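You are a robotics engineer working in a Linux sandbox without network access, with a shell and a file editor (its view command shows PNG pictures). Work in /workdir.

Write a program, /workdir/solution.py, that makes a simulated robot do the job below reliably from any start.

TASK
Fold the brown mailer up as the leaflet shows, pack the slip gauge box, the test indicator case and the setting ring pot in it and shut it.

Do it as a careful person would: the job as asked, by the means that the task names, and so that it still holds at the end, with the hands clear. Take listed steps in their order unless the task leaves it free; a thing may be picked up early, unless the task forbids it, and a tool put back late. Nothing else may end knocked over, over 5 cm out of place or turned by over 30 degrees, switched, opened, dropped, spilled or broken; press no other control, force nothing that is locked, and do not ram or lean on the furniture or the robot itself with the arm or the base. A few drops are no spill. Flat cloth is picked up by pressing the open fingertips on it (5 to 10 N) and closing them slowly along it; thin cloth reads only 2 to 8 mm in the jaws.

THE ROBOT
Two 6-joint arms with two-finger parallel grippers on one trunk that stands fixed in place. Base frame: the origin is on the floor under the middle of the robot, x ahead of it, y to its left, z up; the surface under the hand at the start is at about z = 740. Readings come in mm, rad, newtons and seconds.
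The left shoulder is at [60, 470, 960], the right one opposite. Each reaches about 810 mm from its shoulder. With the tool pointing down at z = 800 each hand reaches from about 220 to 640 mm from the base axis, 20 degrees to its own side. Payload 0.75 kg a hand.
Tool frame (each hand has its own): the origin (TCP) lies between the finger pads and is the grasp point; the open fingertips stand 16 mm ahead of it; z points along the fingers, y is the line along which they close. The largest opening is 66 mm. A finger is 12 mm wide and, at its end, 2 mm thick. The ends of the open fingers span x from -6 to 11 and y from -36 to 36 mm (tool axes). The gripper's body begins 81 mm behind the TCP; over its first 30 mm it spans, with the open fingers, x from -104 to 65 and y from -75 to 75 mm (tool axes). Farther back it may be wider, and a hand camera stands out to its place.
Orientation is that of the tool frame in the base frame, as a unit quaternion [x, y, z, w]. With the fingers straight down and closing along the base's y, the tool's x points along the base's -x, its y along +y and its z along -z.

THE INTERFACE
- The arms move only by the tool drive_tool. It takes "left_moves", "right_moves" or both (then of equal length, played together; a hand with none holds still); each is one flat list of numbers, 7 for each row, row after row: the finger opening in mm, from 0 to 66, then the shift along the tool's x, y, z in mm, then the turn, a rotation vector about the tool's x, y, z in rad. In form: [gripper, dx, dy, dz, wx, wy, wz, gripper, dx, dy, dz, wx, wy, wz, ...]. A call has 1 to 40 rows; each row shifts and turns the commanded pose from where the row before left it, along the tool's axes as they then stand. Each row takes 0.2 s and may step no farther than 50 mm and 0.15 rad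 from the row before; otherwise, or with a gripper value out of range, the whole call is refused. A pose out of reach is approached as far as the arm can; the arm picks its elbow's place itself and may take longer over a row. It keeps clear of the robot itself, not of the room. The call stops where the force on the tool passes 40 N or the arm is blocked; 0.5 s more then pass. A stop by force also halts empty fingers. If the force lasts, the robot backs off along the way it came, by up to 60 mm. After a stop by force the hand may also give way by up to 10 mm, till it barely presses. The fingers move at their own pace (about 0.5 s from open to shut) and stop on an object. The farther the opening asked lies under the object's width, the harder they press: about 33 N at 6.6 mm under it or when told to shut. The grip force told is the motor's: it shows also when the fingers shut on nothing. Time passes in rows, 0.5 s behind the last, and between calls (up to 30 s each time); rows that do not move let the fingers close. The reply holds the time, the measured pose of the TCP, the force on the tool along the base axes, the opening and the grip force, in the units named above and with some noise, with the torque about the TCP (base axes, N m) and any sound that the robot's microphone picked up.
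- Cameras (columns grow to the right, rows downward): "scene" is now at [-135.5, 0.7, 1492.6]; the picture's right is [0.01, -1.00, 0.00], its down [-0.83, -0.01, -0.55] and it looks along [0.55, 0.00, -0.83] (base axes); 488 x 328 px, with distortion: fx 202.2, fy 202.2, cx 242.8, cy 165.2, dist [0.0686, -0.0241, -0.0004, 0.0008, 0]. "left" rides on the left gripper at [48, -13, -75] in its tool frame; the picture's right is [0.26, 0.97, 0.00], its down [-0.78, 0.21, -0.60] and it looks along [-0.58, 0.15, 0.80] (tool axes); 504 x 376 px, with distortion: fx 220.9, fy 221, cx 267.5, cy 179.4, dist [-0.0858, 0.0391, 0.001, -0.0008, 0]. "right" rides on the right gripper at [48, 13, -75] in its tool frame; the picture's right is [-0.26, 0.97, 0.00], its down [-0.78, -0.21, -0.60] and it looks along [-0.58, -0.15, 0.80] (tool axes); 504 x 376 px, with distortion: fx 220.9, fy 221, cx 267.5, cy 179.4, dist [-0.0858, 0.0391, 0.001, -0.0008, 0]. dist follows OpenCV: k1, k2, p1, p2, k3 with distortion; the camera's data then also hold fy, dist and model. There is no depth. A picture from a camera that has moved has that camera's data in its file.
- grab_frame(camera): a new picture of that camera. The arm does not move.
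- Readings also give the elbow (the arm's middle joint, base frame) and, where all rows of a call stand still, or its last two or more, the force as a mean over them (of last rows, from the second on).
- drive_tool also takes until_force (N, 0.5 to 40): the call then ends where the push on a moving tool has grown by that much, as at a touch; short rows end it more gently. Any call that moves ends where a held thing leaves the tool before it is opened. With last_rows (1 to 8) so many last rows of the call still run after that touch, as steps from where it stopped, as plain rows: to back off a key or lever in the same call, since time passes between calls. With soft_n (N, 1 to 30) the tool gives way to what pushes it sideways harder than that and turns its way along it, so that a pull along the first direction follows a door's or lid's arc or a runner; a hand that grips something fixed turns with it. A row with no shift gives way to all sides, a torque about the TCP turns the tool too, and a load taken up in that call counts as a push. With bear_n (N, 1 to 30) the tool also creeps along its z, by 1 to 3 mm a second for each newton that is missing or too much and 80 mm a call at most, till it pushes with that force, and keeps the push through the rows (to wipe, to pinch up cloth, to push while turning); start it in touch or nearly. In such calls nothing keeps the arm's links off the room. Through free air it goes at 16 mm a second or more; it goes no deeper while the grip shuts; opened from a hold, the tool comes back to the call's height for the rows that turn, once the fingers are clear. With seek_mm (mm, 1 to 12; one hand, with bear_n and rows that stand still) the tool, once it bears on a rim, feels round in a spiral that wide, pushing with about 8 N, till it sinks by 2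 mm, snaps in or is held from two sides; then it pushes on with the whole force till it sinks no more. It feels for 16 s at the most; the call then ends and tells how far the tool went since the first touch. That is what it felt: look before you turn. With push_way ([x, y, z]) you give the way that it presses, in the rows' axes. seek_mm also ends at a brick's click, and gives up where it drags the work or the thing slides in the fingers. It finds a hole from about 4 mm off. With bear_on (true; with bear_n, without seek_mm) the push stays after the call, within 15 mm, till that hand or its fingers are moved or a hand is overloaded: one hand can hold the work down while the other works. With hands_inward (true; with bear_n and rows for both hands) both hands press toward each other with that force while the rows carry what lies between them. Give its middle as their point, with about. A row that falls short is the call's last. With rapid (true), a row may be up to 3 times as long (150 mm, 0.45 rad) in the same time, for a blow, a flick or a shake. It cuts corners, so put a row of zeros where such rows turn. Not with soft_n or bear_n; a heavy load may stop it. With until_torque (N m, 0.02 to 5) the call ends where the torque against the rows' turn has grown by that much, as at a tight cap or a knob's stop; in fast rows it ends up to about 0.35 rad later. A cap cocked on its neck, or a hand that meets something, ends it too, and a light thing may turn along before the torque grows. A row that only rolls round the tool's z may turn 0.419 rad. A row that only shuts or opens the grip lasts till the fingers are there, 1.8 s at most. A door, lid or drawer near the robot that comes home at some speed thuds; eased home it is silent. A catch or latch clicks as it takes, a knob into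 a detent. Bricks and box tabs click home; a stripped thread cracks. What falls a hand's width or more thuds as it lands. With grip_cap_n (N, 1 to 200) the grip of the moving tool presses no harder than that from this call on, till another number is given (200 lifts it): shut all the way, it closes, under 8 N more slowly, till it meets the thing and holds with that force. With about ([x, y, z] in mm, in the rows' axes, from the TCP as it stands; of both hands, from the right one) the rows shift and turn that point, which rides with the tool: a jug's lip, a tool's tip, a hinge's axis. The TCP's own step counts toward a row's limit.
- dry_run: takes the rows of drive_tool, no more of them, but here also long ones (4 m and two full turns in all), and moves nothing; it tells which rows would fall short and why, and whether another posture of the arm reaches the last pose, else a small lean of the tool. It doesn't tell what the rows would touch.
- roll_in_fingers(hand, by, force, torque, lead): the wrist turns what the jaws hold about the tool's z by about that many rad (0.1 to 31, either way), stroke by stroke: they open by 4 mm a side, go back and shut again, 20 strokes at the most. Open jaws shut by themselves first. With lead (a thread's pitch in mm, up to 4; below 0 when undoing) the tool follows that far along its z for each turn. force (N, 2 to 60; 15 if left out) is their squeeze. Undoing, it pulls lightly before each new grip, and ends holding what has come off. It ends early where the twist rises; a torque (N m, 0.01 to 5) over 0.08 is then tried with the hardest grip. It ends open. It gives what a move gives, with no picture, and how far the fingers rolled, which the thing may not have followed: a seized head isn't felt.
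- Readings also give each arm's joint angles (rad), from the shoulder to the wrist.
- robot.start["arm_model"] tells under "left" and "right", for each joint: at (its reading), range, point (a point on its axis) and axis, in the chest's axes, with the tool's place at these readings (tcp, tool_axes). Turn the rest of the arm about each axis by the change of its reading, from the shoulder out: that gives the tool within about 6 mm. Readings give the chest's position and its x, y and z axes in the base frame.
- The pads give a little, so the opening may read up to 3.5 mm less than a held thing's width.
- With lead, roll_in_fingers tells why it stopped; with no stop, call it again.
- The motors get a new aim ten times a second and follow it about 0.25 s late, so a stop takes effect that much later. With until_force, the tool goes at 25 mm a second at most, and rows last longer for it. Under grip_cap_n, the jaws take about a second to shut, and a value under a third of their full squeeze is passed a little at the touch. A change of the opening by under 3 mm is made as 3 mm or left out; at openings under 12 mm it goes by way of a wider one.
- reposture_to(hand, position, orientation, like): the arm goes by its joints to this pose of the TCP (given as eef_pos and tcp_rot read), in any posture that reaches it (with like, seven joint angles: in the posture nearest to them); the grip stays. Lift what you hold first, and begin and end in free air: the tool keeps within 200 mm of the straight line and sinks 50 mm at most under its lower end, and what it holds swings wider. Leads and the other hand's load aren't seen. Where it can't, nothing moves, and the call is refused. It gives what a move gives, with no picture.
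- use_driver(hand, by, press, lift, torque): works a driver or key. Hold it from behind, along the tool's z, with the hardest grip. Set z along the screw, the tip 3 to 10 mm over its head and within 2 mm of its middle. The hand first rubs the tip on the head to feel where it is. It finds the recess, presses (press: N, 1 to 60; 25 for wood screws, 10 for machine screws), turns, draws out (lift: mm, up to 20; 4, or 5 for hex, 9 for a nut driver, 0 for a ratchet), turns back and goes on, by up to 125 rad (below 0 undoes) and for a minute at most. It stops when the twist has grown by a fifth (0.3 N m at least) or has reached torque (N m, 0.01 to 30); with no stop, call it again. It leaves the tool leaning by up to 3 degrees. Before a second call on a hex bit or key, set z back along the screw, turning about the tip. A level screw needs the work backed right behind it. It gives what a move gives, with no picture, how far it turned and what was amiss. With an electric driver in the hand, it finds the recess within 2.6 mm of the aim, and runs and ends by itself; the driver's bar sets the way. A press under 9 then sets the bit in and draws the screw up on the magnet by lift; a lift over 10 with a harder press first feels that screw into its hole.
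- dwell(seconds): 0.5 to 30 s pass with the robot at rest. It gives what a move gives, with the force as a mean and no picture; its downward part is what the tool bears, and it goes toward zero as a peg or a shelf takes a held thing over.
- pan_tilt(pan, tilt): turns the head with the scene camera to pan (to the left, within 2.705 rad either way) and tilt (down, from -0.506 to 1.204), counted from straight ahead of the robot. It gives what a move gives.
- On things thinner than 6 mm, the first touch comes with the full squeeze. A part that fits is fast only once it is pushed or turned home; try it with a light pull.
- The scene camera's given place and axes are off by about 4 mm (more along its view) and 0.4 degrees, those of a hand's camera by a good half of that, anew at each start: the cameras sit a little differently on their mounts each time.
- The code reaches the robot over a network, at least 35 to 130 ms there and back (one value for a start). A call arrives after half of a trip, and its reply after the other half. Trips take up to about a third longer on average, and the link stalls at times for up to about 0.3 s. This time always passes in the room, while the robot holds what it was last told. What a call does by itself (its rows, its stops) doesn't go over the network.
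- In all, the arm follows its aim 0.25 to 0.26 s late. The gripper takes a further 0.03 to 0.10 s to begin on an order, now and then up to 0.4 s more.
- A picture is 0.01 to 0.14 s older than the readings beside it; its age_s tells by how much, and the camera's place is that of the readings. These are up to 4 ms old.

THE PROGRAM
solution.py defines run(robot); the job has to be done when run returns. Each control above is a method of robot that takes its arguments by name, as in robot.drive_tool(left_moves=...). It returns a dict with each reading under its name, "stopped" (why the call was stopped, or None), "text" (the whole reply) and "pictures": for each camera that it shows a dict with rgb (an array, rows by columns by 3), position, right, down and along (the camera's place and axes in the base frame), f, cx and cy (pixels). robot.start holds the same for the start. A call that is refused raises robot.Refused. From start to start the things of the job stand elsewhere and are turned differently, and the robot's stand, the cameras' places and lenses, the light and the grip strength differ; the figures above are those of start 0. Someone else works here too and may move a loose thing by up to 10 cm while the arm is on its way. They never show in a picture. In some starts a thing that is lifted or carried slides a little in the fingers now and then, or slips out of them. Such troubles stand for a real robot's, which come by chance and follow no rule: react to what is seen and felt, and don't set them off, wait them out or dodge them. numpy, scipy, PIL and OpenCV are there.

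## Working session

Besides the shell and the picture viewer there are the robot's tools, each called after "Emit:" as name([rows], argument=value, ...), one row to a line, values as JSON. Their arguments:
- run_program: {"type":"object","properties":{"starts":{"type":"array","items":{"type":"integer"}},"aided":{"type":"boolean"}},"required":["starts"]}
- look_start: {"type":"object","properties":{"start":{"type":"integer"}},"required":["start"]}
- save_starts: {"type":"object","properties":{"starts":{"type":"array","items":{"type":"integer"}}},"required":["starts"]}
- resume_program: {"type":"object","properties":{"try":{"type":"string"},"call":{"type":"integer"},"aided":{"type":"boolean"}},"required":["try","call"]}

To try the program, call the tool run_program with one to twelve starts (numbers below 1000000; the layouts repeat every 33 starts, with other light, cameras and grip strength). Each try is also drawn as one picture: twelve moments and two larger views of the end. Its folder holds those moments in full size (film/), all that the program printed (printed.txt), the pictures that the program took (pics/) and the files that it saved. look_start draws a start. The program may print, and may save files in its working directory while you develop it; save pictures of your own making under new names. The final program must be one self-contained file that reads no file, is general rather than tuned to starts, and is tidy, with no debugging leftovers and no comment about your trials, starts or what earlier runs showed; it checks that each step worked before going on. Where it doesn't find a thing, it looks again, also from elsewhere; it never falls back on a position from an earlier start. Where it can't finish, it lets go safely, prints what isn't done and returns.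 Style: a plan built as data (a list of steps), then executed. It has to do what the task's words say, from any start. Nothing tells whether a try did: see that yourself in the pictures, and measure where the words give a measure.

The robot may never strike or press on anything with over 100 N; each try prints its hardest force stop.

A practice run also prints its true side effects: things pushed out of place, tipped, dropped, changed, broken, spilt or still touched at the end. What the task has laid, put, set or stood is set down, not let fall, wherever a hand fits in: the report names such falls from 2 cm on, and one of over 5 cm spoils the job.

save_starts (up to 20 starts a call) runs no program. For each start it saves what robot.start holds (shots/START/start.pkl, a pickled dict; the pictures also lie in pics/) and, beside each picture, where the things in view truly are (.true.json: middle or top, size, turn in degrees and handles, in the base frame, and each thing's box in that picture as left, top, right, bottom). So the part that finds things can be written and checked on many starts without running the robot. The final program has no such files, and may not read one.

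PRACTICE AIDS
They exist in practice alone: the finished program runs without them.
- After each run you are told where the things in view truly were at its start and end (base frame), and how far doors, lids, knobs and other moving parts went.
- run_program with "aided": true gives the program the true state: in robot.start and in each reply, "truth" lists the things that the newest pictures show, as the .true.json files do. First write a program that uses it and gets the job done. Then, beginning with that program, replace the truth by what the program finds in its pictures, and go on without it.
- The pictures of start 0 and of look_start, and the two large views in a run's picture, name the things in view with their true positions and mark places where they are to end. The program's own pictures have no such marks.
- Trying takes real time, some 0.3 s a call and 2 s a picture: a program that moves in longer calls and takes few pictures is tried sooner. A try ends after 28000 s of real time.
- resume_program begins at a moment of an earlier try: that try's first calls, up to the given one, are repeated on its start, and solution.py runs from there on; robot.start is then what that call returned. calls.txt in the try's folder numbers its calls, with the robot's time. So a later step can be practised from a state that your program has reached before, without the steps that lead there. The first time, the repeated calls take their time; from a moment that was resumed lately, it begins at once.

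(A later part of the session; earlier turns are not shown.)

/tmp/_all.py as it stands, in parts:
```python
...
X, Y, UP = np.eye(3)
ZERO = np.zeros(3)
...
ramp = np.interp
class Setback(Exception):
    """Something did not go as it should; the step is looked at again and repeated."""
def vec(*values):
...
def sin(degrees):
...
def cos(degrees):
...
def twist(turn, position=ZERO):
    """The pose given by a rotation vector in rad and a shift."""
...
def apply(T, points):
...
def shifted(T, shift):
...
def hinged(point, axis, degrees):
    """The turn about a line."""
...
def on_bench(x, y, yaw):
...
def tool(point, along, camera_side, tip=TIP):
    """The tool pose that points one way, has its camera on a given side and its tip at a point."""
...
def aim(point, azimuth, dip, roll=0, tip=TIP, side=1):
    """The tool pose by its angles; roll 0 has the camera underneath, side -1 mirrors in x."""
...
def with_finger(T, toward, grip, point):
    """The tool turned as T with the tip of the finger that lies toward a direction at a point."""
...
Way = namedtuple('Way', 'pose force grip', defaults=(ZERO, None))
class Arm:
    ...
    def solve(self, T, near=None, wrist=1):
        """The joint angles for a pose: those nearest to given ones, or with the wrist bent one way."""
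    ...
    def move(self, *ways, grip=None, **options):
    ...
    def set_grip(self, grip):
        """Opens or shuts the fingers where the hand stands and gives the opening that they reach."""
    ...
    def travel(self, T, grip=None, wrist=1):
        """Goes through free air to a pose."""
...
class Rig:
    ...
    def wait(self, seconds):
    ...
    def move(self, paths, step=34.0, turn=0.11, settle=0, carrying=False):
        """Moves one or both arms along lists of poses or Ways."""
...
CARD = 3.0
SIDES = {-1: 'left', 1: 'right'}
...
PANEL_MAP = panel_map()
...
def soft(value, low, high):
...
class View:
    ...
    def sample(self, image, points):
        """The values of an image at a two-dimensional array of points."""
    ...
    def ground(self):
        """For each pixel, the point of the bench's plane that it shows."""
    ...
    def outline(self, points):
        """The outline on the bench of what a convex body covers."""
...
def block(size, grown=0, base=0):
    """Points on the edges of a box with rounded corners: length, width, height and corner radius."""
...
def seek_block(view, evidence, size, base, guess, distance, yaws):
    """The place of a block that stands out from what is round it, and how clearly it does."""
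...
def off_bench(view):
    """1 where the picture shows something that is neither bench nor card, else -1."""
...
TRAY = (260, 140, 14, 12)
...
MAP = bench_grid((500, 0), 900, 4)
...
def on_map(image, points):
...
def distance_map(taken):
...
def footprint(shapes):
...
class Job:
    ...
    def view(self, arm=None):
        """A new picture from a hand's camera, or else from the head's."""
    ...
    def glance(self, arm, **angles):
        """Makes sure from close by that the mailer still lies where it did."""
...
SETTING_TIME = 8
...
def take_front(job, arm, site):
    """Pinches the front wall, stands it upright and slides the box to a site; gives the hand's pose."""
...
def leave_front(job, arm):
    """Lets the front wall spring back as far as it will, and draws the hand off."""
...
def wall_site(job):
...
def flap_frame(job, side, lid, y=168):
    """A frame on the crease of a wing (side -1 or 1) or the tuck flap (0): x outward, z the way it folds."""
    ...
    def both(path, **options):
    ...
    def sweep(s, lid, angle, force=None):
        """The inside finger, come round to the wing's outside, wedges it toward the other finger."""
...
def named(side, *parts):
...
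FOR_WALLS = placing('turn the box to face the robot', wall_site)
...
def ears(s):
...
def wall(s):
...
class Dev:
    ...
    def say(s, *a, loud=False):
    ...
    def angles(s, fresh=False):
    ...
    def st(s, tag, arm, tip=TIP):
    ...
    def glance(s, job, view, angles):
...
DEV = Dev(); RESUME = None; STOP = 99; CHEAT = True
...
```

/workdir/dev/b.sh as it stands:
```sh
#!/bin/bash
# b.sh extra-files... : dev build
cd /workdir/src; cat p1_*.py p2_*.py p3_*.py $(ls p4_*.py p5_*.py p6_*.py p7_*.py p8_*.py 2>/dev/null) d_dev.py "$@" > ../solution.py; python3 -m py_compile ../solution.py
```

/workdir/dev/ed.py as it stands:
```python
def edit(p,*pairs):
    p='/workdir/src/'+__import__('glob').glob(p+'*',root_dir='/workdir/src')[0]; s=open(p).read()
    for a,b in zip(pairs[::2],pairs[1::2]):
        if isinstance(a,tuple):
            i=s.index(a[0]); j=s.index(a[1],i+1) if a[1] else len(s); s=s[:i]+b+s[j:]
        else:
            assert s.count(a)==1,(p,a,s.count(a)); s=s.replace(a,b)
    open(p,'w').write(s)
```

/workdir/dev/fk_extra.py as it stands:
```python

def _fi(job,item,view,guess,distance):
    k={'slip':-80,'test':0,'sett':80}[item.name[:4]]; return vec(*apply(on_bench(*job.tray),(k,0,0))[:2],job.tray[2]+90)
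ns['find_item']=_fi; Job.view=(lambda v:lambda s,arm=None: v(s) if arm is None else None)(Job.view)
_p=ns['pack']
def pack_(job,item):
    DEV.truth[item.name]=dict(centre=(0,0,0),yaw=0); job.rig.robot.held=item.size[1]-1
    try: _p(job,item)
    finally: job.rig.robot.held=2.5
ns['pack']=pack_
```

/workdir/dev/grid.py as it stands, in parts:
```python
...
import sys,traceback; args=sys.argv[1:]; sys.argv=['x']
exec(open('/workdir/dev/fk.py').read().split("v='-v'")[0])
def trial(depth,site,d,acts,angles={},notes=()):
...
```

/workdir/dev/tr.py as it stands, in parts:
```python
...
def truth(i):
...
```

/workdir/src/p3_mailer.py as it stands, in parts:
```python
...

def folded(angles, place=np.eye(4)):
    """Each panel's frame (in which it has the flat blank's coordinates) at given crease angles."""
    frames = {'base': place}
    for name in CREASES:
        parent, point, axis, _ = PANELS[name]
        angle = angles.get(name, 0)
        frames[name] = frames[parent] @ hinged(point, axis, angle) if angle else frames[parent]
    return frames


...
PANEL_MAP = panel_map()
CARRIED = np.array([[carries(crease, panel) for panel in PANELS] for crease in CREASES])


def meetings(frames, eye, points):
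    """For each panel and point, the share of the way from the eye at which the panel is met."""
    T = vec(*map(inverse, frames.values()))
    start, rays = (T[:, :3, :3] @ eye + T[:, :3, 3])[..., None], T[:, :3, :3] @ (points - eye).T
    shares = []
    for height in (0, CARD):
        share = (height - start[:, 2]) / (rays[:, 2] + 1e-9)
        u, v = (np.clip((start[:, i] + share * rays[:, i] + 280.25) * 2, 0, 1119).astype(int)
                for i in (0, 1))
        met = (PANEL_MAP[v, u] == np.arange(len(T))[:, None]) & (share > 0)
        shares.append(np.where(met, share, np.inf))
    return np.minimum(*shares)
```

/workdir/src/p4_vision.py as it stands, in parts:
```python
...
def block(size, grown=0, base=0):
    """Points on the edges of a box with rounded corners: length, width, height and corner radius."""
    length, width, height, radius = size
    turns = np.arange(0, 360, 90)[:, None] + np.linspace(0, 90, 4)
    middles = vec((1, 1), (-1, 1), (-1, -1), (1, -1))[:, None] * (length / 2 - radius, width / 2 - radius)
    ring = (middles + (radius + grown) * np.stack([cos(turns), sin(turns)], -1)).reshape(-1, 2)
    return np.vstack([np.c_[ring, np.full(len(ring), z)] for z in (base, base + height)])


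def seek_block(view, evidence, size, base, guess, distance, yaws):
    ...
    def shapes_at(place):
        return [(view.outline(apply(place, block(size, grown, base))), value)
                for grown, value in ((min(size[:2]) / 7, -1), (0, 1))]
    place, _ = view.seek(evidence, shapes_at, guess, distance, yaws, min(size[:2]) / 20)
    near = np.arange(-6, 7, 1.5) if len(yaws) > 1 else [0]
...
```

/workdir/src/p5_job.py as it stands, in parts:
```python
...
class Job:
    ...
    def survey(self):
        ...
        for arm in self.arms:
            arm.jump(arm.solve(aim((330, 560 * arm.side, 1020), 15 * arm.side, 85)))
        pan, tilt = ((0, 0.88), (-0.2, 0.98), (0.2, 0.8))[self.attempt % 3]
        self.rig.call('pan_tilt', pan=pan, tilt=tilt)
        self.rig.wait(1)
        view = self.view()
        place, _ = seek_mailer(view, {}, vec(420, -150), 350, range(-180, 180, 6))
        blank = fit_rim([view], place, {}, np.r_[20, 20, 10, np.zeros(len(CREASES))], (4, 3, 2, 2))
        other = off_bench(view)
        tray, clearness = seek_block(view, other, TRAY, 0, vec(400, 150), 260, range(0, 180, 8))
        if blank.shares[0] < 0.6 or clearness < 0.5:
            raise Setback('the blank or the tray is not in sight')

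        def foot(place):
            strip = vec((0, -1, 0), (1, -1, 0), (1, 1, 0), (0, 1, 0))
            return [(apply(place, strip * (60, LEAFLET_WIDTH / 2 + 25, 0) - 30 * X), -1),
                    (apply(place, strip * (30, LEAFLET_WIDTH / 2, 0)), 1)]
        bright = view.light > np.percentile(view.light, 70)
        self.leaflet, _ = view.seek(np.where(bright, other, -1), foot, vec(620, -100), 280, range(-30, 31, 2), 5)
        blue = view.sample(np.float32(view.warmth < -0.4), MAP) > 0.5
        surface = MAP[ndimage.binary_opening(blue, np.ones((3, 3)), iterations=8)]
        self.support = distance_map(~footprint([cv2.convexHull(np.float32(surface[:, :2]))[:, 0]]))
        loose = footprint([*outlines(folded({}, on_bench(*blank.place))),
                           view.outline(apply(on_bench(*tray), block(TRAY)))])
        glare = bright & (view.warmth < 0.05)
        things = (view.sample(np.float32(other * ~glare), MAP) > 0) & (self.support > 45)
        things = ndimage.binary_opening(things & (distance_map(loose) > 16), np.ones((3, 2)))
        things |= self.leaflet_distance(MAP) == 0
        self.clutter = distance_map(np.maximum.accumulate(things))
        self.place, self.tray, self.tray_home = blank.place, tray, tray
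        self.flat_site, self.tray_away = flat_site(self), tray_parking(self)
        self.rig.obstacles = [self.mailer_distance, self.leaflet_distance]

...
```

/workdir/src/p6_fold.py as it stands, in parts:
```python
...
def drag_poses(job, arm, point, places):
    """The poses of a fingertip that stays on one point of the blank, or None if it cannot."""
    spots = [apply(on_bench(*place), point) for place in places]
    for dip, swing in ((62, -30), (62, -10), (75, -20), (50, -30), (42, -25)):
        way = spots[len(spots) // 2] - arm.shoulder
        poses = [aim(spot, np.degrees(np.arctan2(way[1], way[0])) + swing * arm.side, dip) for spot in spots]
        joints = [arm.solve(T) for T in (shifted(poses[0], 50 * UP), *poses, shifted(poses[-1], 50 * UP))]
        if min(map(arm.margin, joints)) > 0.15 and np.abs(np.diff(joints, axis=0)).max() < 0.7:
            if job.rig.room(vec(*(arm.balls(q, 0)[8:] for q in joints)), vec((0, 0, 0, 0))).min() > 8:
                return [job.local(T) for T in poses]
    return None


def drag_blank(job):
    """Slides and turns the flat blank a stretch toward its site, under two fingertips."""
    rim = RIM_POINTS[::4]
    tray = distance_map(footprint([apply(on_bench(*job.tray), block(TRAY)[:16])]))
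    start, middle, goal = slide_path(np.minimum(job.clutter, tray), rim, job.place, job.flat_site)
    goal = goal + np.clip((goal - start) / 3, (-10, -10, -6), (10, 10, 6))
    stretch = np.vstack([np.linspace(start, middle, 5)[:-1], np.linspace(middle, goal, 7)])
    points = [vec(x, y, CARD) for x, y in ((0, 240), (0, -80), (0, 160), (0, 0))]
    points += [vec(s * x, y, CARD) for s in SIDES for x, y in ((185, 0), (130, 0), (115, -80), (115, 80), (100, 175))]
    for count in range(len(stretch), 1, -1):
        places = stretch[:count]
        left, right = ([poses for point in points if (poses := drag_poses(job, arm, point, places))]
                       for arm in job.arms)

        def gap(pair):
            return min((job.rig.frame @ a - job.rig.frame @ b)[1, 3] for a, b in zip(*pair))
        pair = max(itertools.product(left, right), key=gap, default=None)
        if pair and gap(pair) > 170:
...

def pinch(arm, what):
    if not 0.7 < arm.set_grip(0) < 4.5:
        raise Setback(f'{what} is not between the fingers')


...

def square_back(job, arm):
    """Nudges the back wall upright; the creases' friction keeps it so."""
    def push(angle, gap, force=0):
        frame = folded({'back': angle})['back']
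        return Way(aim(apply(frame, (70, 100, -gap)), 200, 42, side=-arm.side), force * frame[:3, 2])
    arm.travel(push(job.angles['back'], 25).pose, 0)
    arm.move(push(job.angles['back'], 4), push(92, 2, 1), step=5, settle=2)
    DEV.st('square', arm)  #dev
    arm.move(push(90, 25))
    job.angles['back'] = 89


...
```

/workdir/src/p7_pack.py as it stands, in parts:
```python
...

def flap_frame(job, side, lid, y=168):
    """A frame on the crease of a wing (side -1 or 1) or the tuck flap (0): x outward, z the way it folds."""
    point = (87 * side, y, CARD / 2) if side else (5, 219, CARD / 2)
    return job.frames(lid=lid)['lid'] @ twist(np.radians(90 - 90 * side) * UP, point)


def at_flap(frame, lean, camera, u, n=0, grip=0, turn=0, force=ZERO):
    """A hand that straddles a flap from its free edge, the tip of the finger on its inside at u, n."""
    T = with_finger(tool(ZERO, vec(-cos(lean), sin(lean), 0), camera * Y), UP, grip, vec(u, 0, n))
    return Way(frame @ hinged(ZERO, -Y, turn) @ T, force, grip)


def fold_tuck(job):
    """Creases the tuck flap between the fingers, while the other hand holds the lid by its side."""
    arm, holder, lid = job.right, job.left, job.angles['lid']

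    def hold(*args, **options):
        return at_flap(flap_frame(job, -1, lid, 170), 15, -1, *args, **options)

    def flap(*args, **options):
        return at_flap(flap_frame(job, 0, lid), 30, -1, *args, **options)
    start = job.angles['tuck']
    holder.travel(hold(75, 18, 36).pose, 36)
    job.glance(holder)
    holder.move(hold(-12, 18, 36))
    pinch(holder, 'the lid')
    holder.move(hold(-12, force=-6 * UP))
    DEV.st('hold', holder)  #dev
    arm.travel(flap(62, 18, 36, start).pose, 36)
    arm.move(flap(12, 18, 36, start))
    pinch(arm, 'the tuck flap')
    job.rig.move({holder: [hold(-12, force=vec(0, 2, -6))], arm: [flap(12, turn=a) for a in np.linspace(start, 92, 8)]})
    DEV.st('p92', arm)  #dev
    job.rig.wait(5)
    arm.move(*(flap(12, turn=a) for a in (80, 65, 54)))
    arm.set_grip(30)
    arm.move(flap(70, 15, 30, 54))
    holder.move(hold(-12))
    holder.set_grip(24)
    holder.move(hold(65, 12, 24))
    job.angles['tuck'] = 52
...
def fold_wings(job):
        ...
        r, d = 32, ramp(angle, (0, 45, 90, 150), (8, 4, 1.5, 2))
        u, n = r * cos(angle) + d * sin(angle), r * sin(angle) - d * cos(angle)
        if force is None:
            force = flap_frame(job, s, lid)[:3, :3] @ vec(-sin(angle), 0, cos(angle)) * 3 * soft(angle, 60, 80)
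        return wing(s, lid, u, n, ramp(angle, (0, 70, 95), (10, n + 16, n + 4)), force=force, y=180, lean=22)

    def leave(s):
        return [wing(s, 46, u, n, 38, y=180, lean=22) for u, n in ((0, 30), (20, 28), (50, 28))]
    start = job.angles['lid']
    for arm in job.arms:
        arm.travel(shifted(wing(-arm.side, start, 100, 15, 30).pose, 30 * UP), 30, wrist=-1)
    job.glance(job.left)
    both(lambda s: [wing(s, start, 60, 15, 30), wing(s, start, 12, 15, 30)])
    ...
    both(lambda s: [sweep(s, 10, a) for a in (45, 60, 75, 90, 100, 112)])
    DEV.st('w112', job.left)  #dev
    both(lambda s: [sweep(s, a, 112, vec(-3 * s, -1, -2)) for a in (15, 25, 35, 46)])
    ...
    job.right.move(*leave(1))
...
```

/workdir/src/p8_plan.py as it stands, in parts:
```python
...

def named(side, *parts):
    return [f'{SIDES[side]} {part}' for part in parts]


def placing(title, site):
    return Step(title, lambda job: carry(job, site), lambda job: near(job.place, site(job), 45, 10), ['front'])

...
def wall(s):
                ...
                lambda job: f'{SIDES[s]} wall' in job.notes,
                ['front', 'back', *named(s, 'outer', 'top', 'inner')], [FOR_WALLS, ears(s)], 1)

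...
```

```bash
cd /workdir; cat > /tmp/e.py <<'E'
import sys; sys.path.insert(0,'/workdir/dev')
from ed import edit
edit('p4', """        return [(view.outline(apply(place, block(size, grown, base))), value)
                for grown, value in ((min(size[:2]) / 7, -1), (0, 1))]
""", """        return [(view.outline(apply(place, block(size, grown * min(size[:2]), base))), value)
                for grown, value in ((0.14, -1), (0, 1), (-0.18, 0.15))]
""", """    middles = vec((1, 1), (-1, 1), (-1, -1), (1, -1))[:, None] * (length / 2 - radius, width / 2 - radius)
""", """    radius = max(radius, -grown)
    middles = vec((1, 1), (-1, 1), (-1, -1), (1, -1))[:, None] * (length / 2 - radius, width / 2 - radius)
""")
edit('p5', """        other = off_bench(view)
        tray, clearness = seek_block(view, other, TRAY, 0, vec(400, 150), 260, range(0, 180, 8))
        if blank.shares[0] < 0.6 or clearness < 0.5:
""", """        blue = view.sample(np.float32(view.warmth < -0.4), MAP) > 0.5
        surface = MAP[ndimage.binary_opening(blue, np.ones((3, 3)), iterations=8)]
        self.support = distance_map(~footprint([cv2.convexHull(np.float32(surface[:, :2]))[:, 0]]))
        other = off_bench(view)
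        tray, clearness = seek_block(view, other * (on_map(self.support, view.ground()) > 0), TRAY, 0,
                                     vec(400, 150), 260, range(0, 180, 8))
        DEV.say('survey', tray, '%.2f' % clearness, DEV.truth.get('outgoing tray', {}).get('centre'), loud=True)  #dev
        if blank.shares[0] < 0.6 or clearness < 0.5:
""", """        blue = view.sample(np.float32(view.warmth < -0.4), MAP) > 0.5
        surface = MAP[ndimage.binary_opening(blue, np.ones((3, 3)), iterations=8)]
        self.support = distance_map(~footprint([cv2.convexHull(np.float32(surface[:, :2]))[:, 0]]))
        loose""", "        loose")
edit('p6', """    spots = [apply(on_bench(*place), point) for place in places]
""", """    spots = [apply(on_bench(*place), point) for place in places]
    creep = np.cumsum([0.2 * (b - a) @ on_bench(*place)[:3, :3] for a, b, place in zip(spots, spots[1:], places)], 0)
    if inside_blank(point + creep).min() < 14:
        return None
""", """    points = [vec(x, y, CARD) for x, y in ((0, 240), (0, -80), (0, 160), (0, 0))]
    points += [vec(s * x, y, CARD) for s in SIDES for x, y in ((185, 0), (130, 0), (115, -80), (115, 80), (100, 175))]
""", """    points = [vec(x, y, CARD) for x, y in ((0, 235), (0, -80), (0, 160), (0, 0))]
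    points += [vec(s * x, y, CARD) for s in SIDES
               for x, y in ((180, 0), (130, 0), (110, -75), (60, -80), (110, 75), (95, 172), (55, 190))]
""",
"""def pinch(arm, what):
    if not 0.7 < arm.set_grip(0) < 4.5:
""", """def pinch(arm, what):
    if not 0.7 < arm.set_grip(0) < 9:
""",
('def square_back', None), '''def flap_frame(job, side, lid, y=168):
    """A frame on the crease of a wing (side -1 or 1) or the tuck flap (0): x outward, z the way it folds."""
    point = (87 * side, y, CARD / 2) if side else (5, 219, CARD / 2)
    return job.frames(lid=lid)['lid'] @ twist(np.radians(90 - 90 * side) * UP, point)


def at_flap(frame, lean, camera, u, n=0, grip=0, turn=0, force=ZERO):
    """A hand that straddles a flap from its free edge, the tip of the finger on its inside at u, n."""
    T = with_finger(tool(ZERO, vec(-cos(lean), sin(lean), 0), camera * Y), UP, grip, vec(u, 0, n))
    return Way(frame @ hinged(ZERO, -Y, turn) @ T, force, grip)


def square_back(job, arm):
    """Takes the lid by a wing and stands the back wall upright; the crease's friction keeps it so."""
    def wing(u, grip=0, y=176):
        return at_flap(flap_frame(job, -arm.side, job.angles['lid'], y), 40 * arm.side, arm.side, u, grip / 2, grip)
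    arm.travel(wing(75, 50, 215).pose, 50)
    arm.move(wing(24, 50))
    pinch(arm, 'the wing')
    job.angles['back'] = 91
    arm.move(wing(24), step=8, settle=2)
    DEV.st('square', arm)  #dev
    arm.set_grip(30)
    arm.move(wing(75, 30, 215))


def at_wall(s, x, z, lean, tilt, grip, force=(0, 0), outer=False):
    """A hand astride a side wall, with the tip of its inner or outer finger at x, z."""
    T = twist(np.radians(lean * s) * Y) @ aim(ZERO, 90, 90 - tilt)
    return Way(with_finger(T, (s if outer else -s) * X, grip, vec(s * x, 0, z)), vec(s * force[0], 0, force[1]), grip)


def on_inner_wall(s, stand, roll, r=36, moments=(0, 0), gap=0):
    """The inner finger on the inner wall; the moments are about the foot and the top of the wall."""
    frames = folded({'right outer': stand, 'right top': roll / 2, 'right inner': roll / 2})
    x, _, z = apply(frames['right inner'], (158.2 + r, 0, -gap))
    top = apply(frames['right top'], (154.7, 0, CARD / 2))
    if roll >= 60:
        force = np.linalg.solve([[-z, x - 98.3], [top[2] - z, x - top[0]]], moments)
    else:
        force = frames['right inner'][::2, 2] * moments[1] / (r + 4)
    total = stand + roll
    return at_wall(s, x, z, ramp(total, (14, 70, 120, 225), (45, 34, 15, 0)), 25 * soft(total, 120, 175),
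                   ramp(total, (70, 120, 180), (0, 40, 56)), force)


def lock_wall(job, s):
    """Squeezes the rolled wall and rocks it under a downward push, which works its tabs into the base."""
    arm, clicks = job.arms[s > 0], job.rig.clicks

    def squeeze(lean, width, z=14):
        return at_wall(s, 96.3 + 40 * np.tan(np.radians(max(0, -lean))), z, lean, 25, width, outer=True)
    arm.move(squeeze(0, 44, 26), squeeze(0, 36, 16), squeeze(0, 32), settle=2)
    DEV.st('low', arm)  #dev
    arm.move(squeeze(0, 26).pose, grip=0, settle=5)
    for lean in (-6, 5, -6, 5, -6, 5, 0, -8, 5, -8, 5, -8, 5, 0, -10, 5, -10, 5, -10, 5):
        DEV.st('rock', arm)  #dev
        if job.rig.clicks >= clicks + 2 or arm.width > 14:
            break
        if lean:
            arm.move(Way(squeeze(lean, 9).pose, -11 * UP), settle=2)
        else:
            arm.move(squeeze(0, 14, 17), settle=3)
            arm.set_grip(0)
    arm.move(squeeze(0, arm.width).pose)
    DEV.st('rock', arm)  #dev
    if job.rig.clicks > clicks and arm.width < 12:
        job.notes.add(f'{SIDES[s]} wall')
    job.angles.update(dict.fromkeys(named(s, 'outer', 'top', 'inner'), 90))
    arm.move(at_wall(s, 80, 16, 0, 25, 30), settle=3)
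    arm.move(shifted(arm.goal, vec(0, -25, 74)))


def roll_wall(job, s):
    """Rolls a side wall over the ears and locks it, while the other hand holds the front wall upright."""
    arm, holder = job.arms[s > 0], job.arms[s < 0]
    stand, top, inner = (job.angles[name] for name in named(s, 'outer', 'top', 'inner'))
    roll = top + inner
    hold = take_front(job, holder, wall_site(job))
    bearing = Way(hold, -12 * UP)
    if not job.notes & {'left wall', 'right wall'} and roll < 160:
        holder.move(bearing, step=6)
        square_back(job, arm)
    if roll >= 160:
        holder.move(bearing, step=6)
        arm.travel(at_wall(s, 70, 80, 0, 25, 44).pose, 44)
    elif stand + roll / 2 < 18:
        holder.move(hold)
        arm.travel(on_inner_wall(s, 14, 0, 90).pose, 0)
        holder.move(hinged(-208 * s * X, -s * Y, 5) @ hold)
        DEV.st('tilt', arm.other)  #dev
        arm.move(on_inner_wall(s, 4, 0, 65), on_inner_wall(s, 4, 0))
        holder.move(hold, bearing, step=6)
        DEV.st('under', arm)  #dev
    else:
        holder.move(bearing, step=6)
        start = on_inner_wall(s, stand, roll, gap=25)
        arm.travel(start.pose, start.grip)
    if roll < 160:
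        stands = [a for a in range(15, 86, 10) if a > stand] or [85]
        arm.move(*(on_inner_wall(s, a, max(roll, 30 * soft(a, 10, 40)), 36, (100, 120 * soft(a, 10, 40))) for a in stands))
        DEV.st('stood', arm)  #dev
        arm.move(*(on_inner_wall(s, 90, a, ramp(a, (90, 135), (36, 30)), (100, 90))
                   for a in (40, 50, 60, 75, 90, 105, 120, 135) if a > min(roll, 130)), step=10)
        DEV.st('rolled', arm)  #dev
        if (arm.at - arm.goal)[2, 3] > 7:
            raise Setback('the inner wall has caught on an ear')
    lock_wall(job, s)
    leave_front(job, holder)
''')
edit('p3', """def folded(angles""", '''def named(side, *parts):
    return [f'{SIDES[side]} {part}' for part in parts]


def folded(angles''', """CARRIED =""", """PANEL_DEPTH = ndimage.distance_transform_edt(ndimage.binary_closing(PANEL_MAP >= 0, iterations=8)) / 2
CARRIED =""", """def meetings(""", '''def inside_blank(points):
    """How far points lie inside the rim of the flat blank."""
    return ndimage.map_coordinates(PANEL_DEPTH, (points[:, 1::-1].T + 280) * 2, order=0)


def meetings(''')
edit('p8', ("def named(", "def placing"), "", "[FOR_WALLS, ears(s)], 1)", "[FOR_WALLS, ears(s)], 3)")
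edit('p7', ("def flap_frame(", "def fold_tuck"), "",
("    start = job.angles['lid']\n    for arm in job.arms:", "    DEV.st('w112'"), """    def bend(angles):
        both(lambda s: [wing(s, 10, 12, turn=a) for a in np.linspace(bent[s], angles[s], 7)[1:]])
        bent.update(angles)
    start = job.angles['lid']
    bent = {s: job.angles[f'{SIDES[s]} wing'] for s in SIDES}
    for arm in job.arms:
        arm.travel(shifted(wing(-arm.side, start, 100, 15, 30, bent[-arm.side]).pose, 30 * UP), 30, wrist=-1)
    job.glance(job.left)
    both(lambda s: [wing(s, start, u, 15, 30, bent[s]) for u in (60, 12)])
    both(lambda s: [wing(s, start, 12, turn=bent[s])], settle=4)
    if not all(0.7 < arm.width < 6 for arm in job.arms):
        raise Setback('a wing is not between the fingers')
    DEV.st('pinch', job.left)  #dev
    if max(bent.values()) < 20:
        both(lambda s: [wing(s, a, 12, force=vec(0, -soft(a, 10, 16), -5)) for a in (start, 8, 16, 24, 32, 20, 10)])
    DEV.st('L10', job.left)  #dev
    for s in SIDES:
        bend({s: 108, -s: 60})
        job.rig.wait(SETTING_TIME)
        DEV.st('p108', job.arms[s > 0])  #dev
        bend({s: 60, -s: 60})
    both(lambda s: [wing(s, 10, 12, 12, 24, 60)], settle=2)
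    both(lambda s: [wing(s, 10, 60, 12, 24, 60), wing(s, 10, 64, 12, 24, 30), wing(s, 10, 46, 18, 24)])
    DEV.st('off', job.left)  #dev
    both(lambda s: [sweep(s, 10, a) for a in (55, 65, 75, 90, 100, 112)])
""")
E
python3 /tmp/e.py && dev/b.sh && time python3 dev/grid.py wall pack 2>&1 | tail -30
```

```text
(645, -145, -16) [-45.   0. -10.] {'el:stand': -1}
(645, -145, -16) [18.  0.  6.] {'shut:lim': 1}
(645, -145, -16) [-18.   0.  -6.] {'wings:stand': -14}
(645, -145, -16) [-18.   0.   6.] {'wings:stand': -13}
(645, -145, -16) [ 0. 18. -6.] {'wings:stand': -5}
(645, -145, -16) [ 0. 18.  6.] {'wings:stand': -5}
(645, -145, -16) [  0. -18.  -6.] {'wings:stand': -6}
(645, -145, -16) [  0. -18.   6.] {'wings:stand': -4}
real	0m29.549s
user	0m29.135s
sys	0m0.396s
```

```bash
cd /workdir; time python3 dev/fk.py -v 6 31 3 14 2>&1 | grep -v '== ' | cut -c1-250
```

```text
6 t 725 leaf [ 640. -145.  -16.] tray [360.3  21.7 176. ] [320. 315. 180.] drags 3 {'back wall up:bench': -3, 'lip gauge bo:lim': 0, 'ings in and :stand': 3}
     5 survey [360.3  21.7 176. ] 0.69 None
     54 seesaw 0 24
     212 item [ -15. -394. -740.] 0.0 None
     228 item [ -15. -394. -740.] 0.0 None
     244 item [ -15. -394. -740.] 0.0 None
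     335 !! The mailer is folded, packed and shut.
     335 real 6 s, cpu 6 s, pics 6
31 t 728 leaf [ 760. -150.    8.] tray [528.3  59.    5. ] [390. 360.   0.] drags 3 {'blank betwee:stand': -8, 'back wall up:bench': -4, 'ings in and :stand': 3}
     5 survey [528.3  59.    5. ] 0.82 None
     55 seesaw 0 24
     213 item [ -15. -394. -740.] 0.0 None
     229 item [ -15. -394. -740.] 0.0 None
     245 item [ -15. -394. -740.] 0.0 None
     336 !! The mailer is folded, packed and shut.
     336 real 5 s, cpu 11 s, pics 6
3 t 727 leaf [ 685. -185.  -10.] tray [449.   12.3 176. ] [350. 320. 180.] drags 3 {'back wall up:bench': -3, 'lip gauge bo:lim': 0, 'ings in and :stand': 3}
     5 survey [449.   12.3 176. ] 0.84 None
     54 seesaw 0 24
     212 item [ -15. -394. -740.] 0.0 None
     228 item [ -15. -394. -740.] 0.0 None
     244 item [ -15. -394. -740.] 0.0 None
     335 !! The mailer is folded, packed and shut.
     335 real 6 s, cpu 17 s, pics 6
14 t 689 leaf [670.   0.   0.] tray [502.7 208.3 169.5] [340. 360. 180.] drags 2 {'back wall up:bench': -2, 'lip gauge bo:lim': 0, 'ings in and :stand': 3}
     5 survey [502.7 208.3 169.5] 0.85 None
     47 seesaw 0 24
     205 item [ -15. -394. -740.] 0.0 None
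     221 item [ -15. -394. -740.] 0.0 None
     237 item [ -15. -394. -740.] 0.0 None
     322 !! The mailer is folded, packed and shut.
     322 real 4 s, cpu 21 s, pics 6
real	0m21.106s
user	0m21.038s
sys	0m0.152s
```

```bash
cd /workdir; cat > /tmp/e.py <<'E'
import sys; sys.path.insert(0,'/workdir/dev')
from ed import edit
edit('p7', """    def bend(angles):
        both(lambda s: [wing(s, 10, 12, turn=a) for""", """    def bend(angles):
        both(lambda s: [wing(s, ramp(max(angles.values()), (60, 90), (10, 2)), 12, turn=a) for""")
E
python3 /tmp/e.py && dev/b.sh && time python3 dev/grid.py pack 2>&1 | tail -30
```

```text
(645, -145, -16) [18.  0.  6.] {'shut:lim': 1}
(645, -145, -16) [-18.   0.  -6.] {'wings:stand': -14}
(645, -145, -16) [-18.   0.   6.] {'wings:stand': -13}
(645, -145, -16) [ 0. 18. -6.] {'wings:stand': -5}
(645, -145, -16) [ 0. 18.  6.] {'wings:stand': -5}
(645, -145, -16) [  0. -18.  -6.] {'wings:stand': -6}
(645, -145, -16) [  0. -18.   6.] {'wings:stand': -4}
real	0m11.223s
user	0m11.200s
sys	0m0.172s
```

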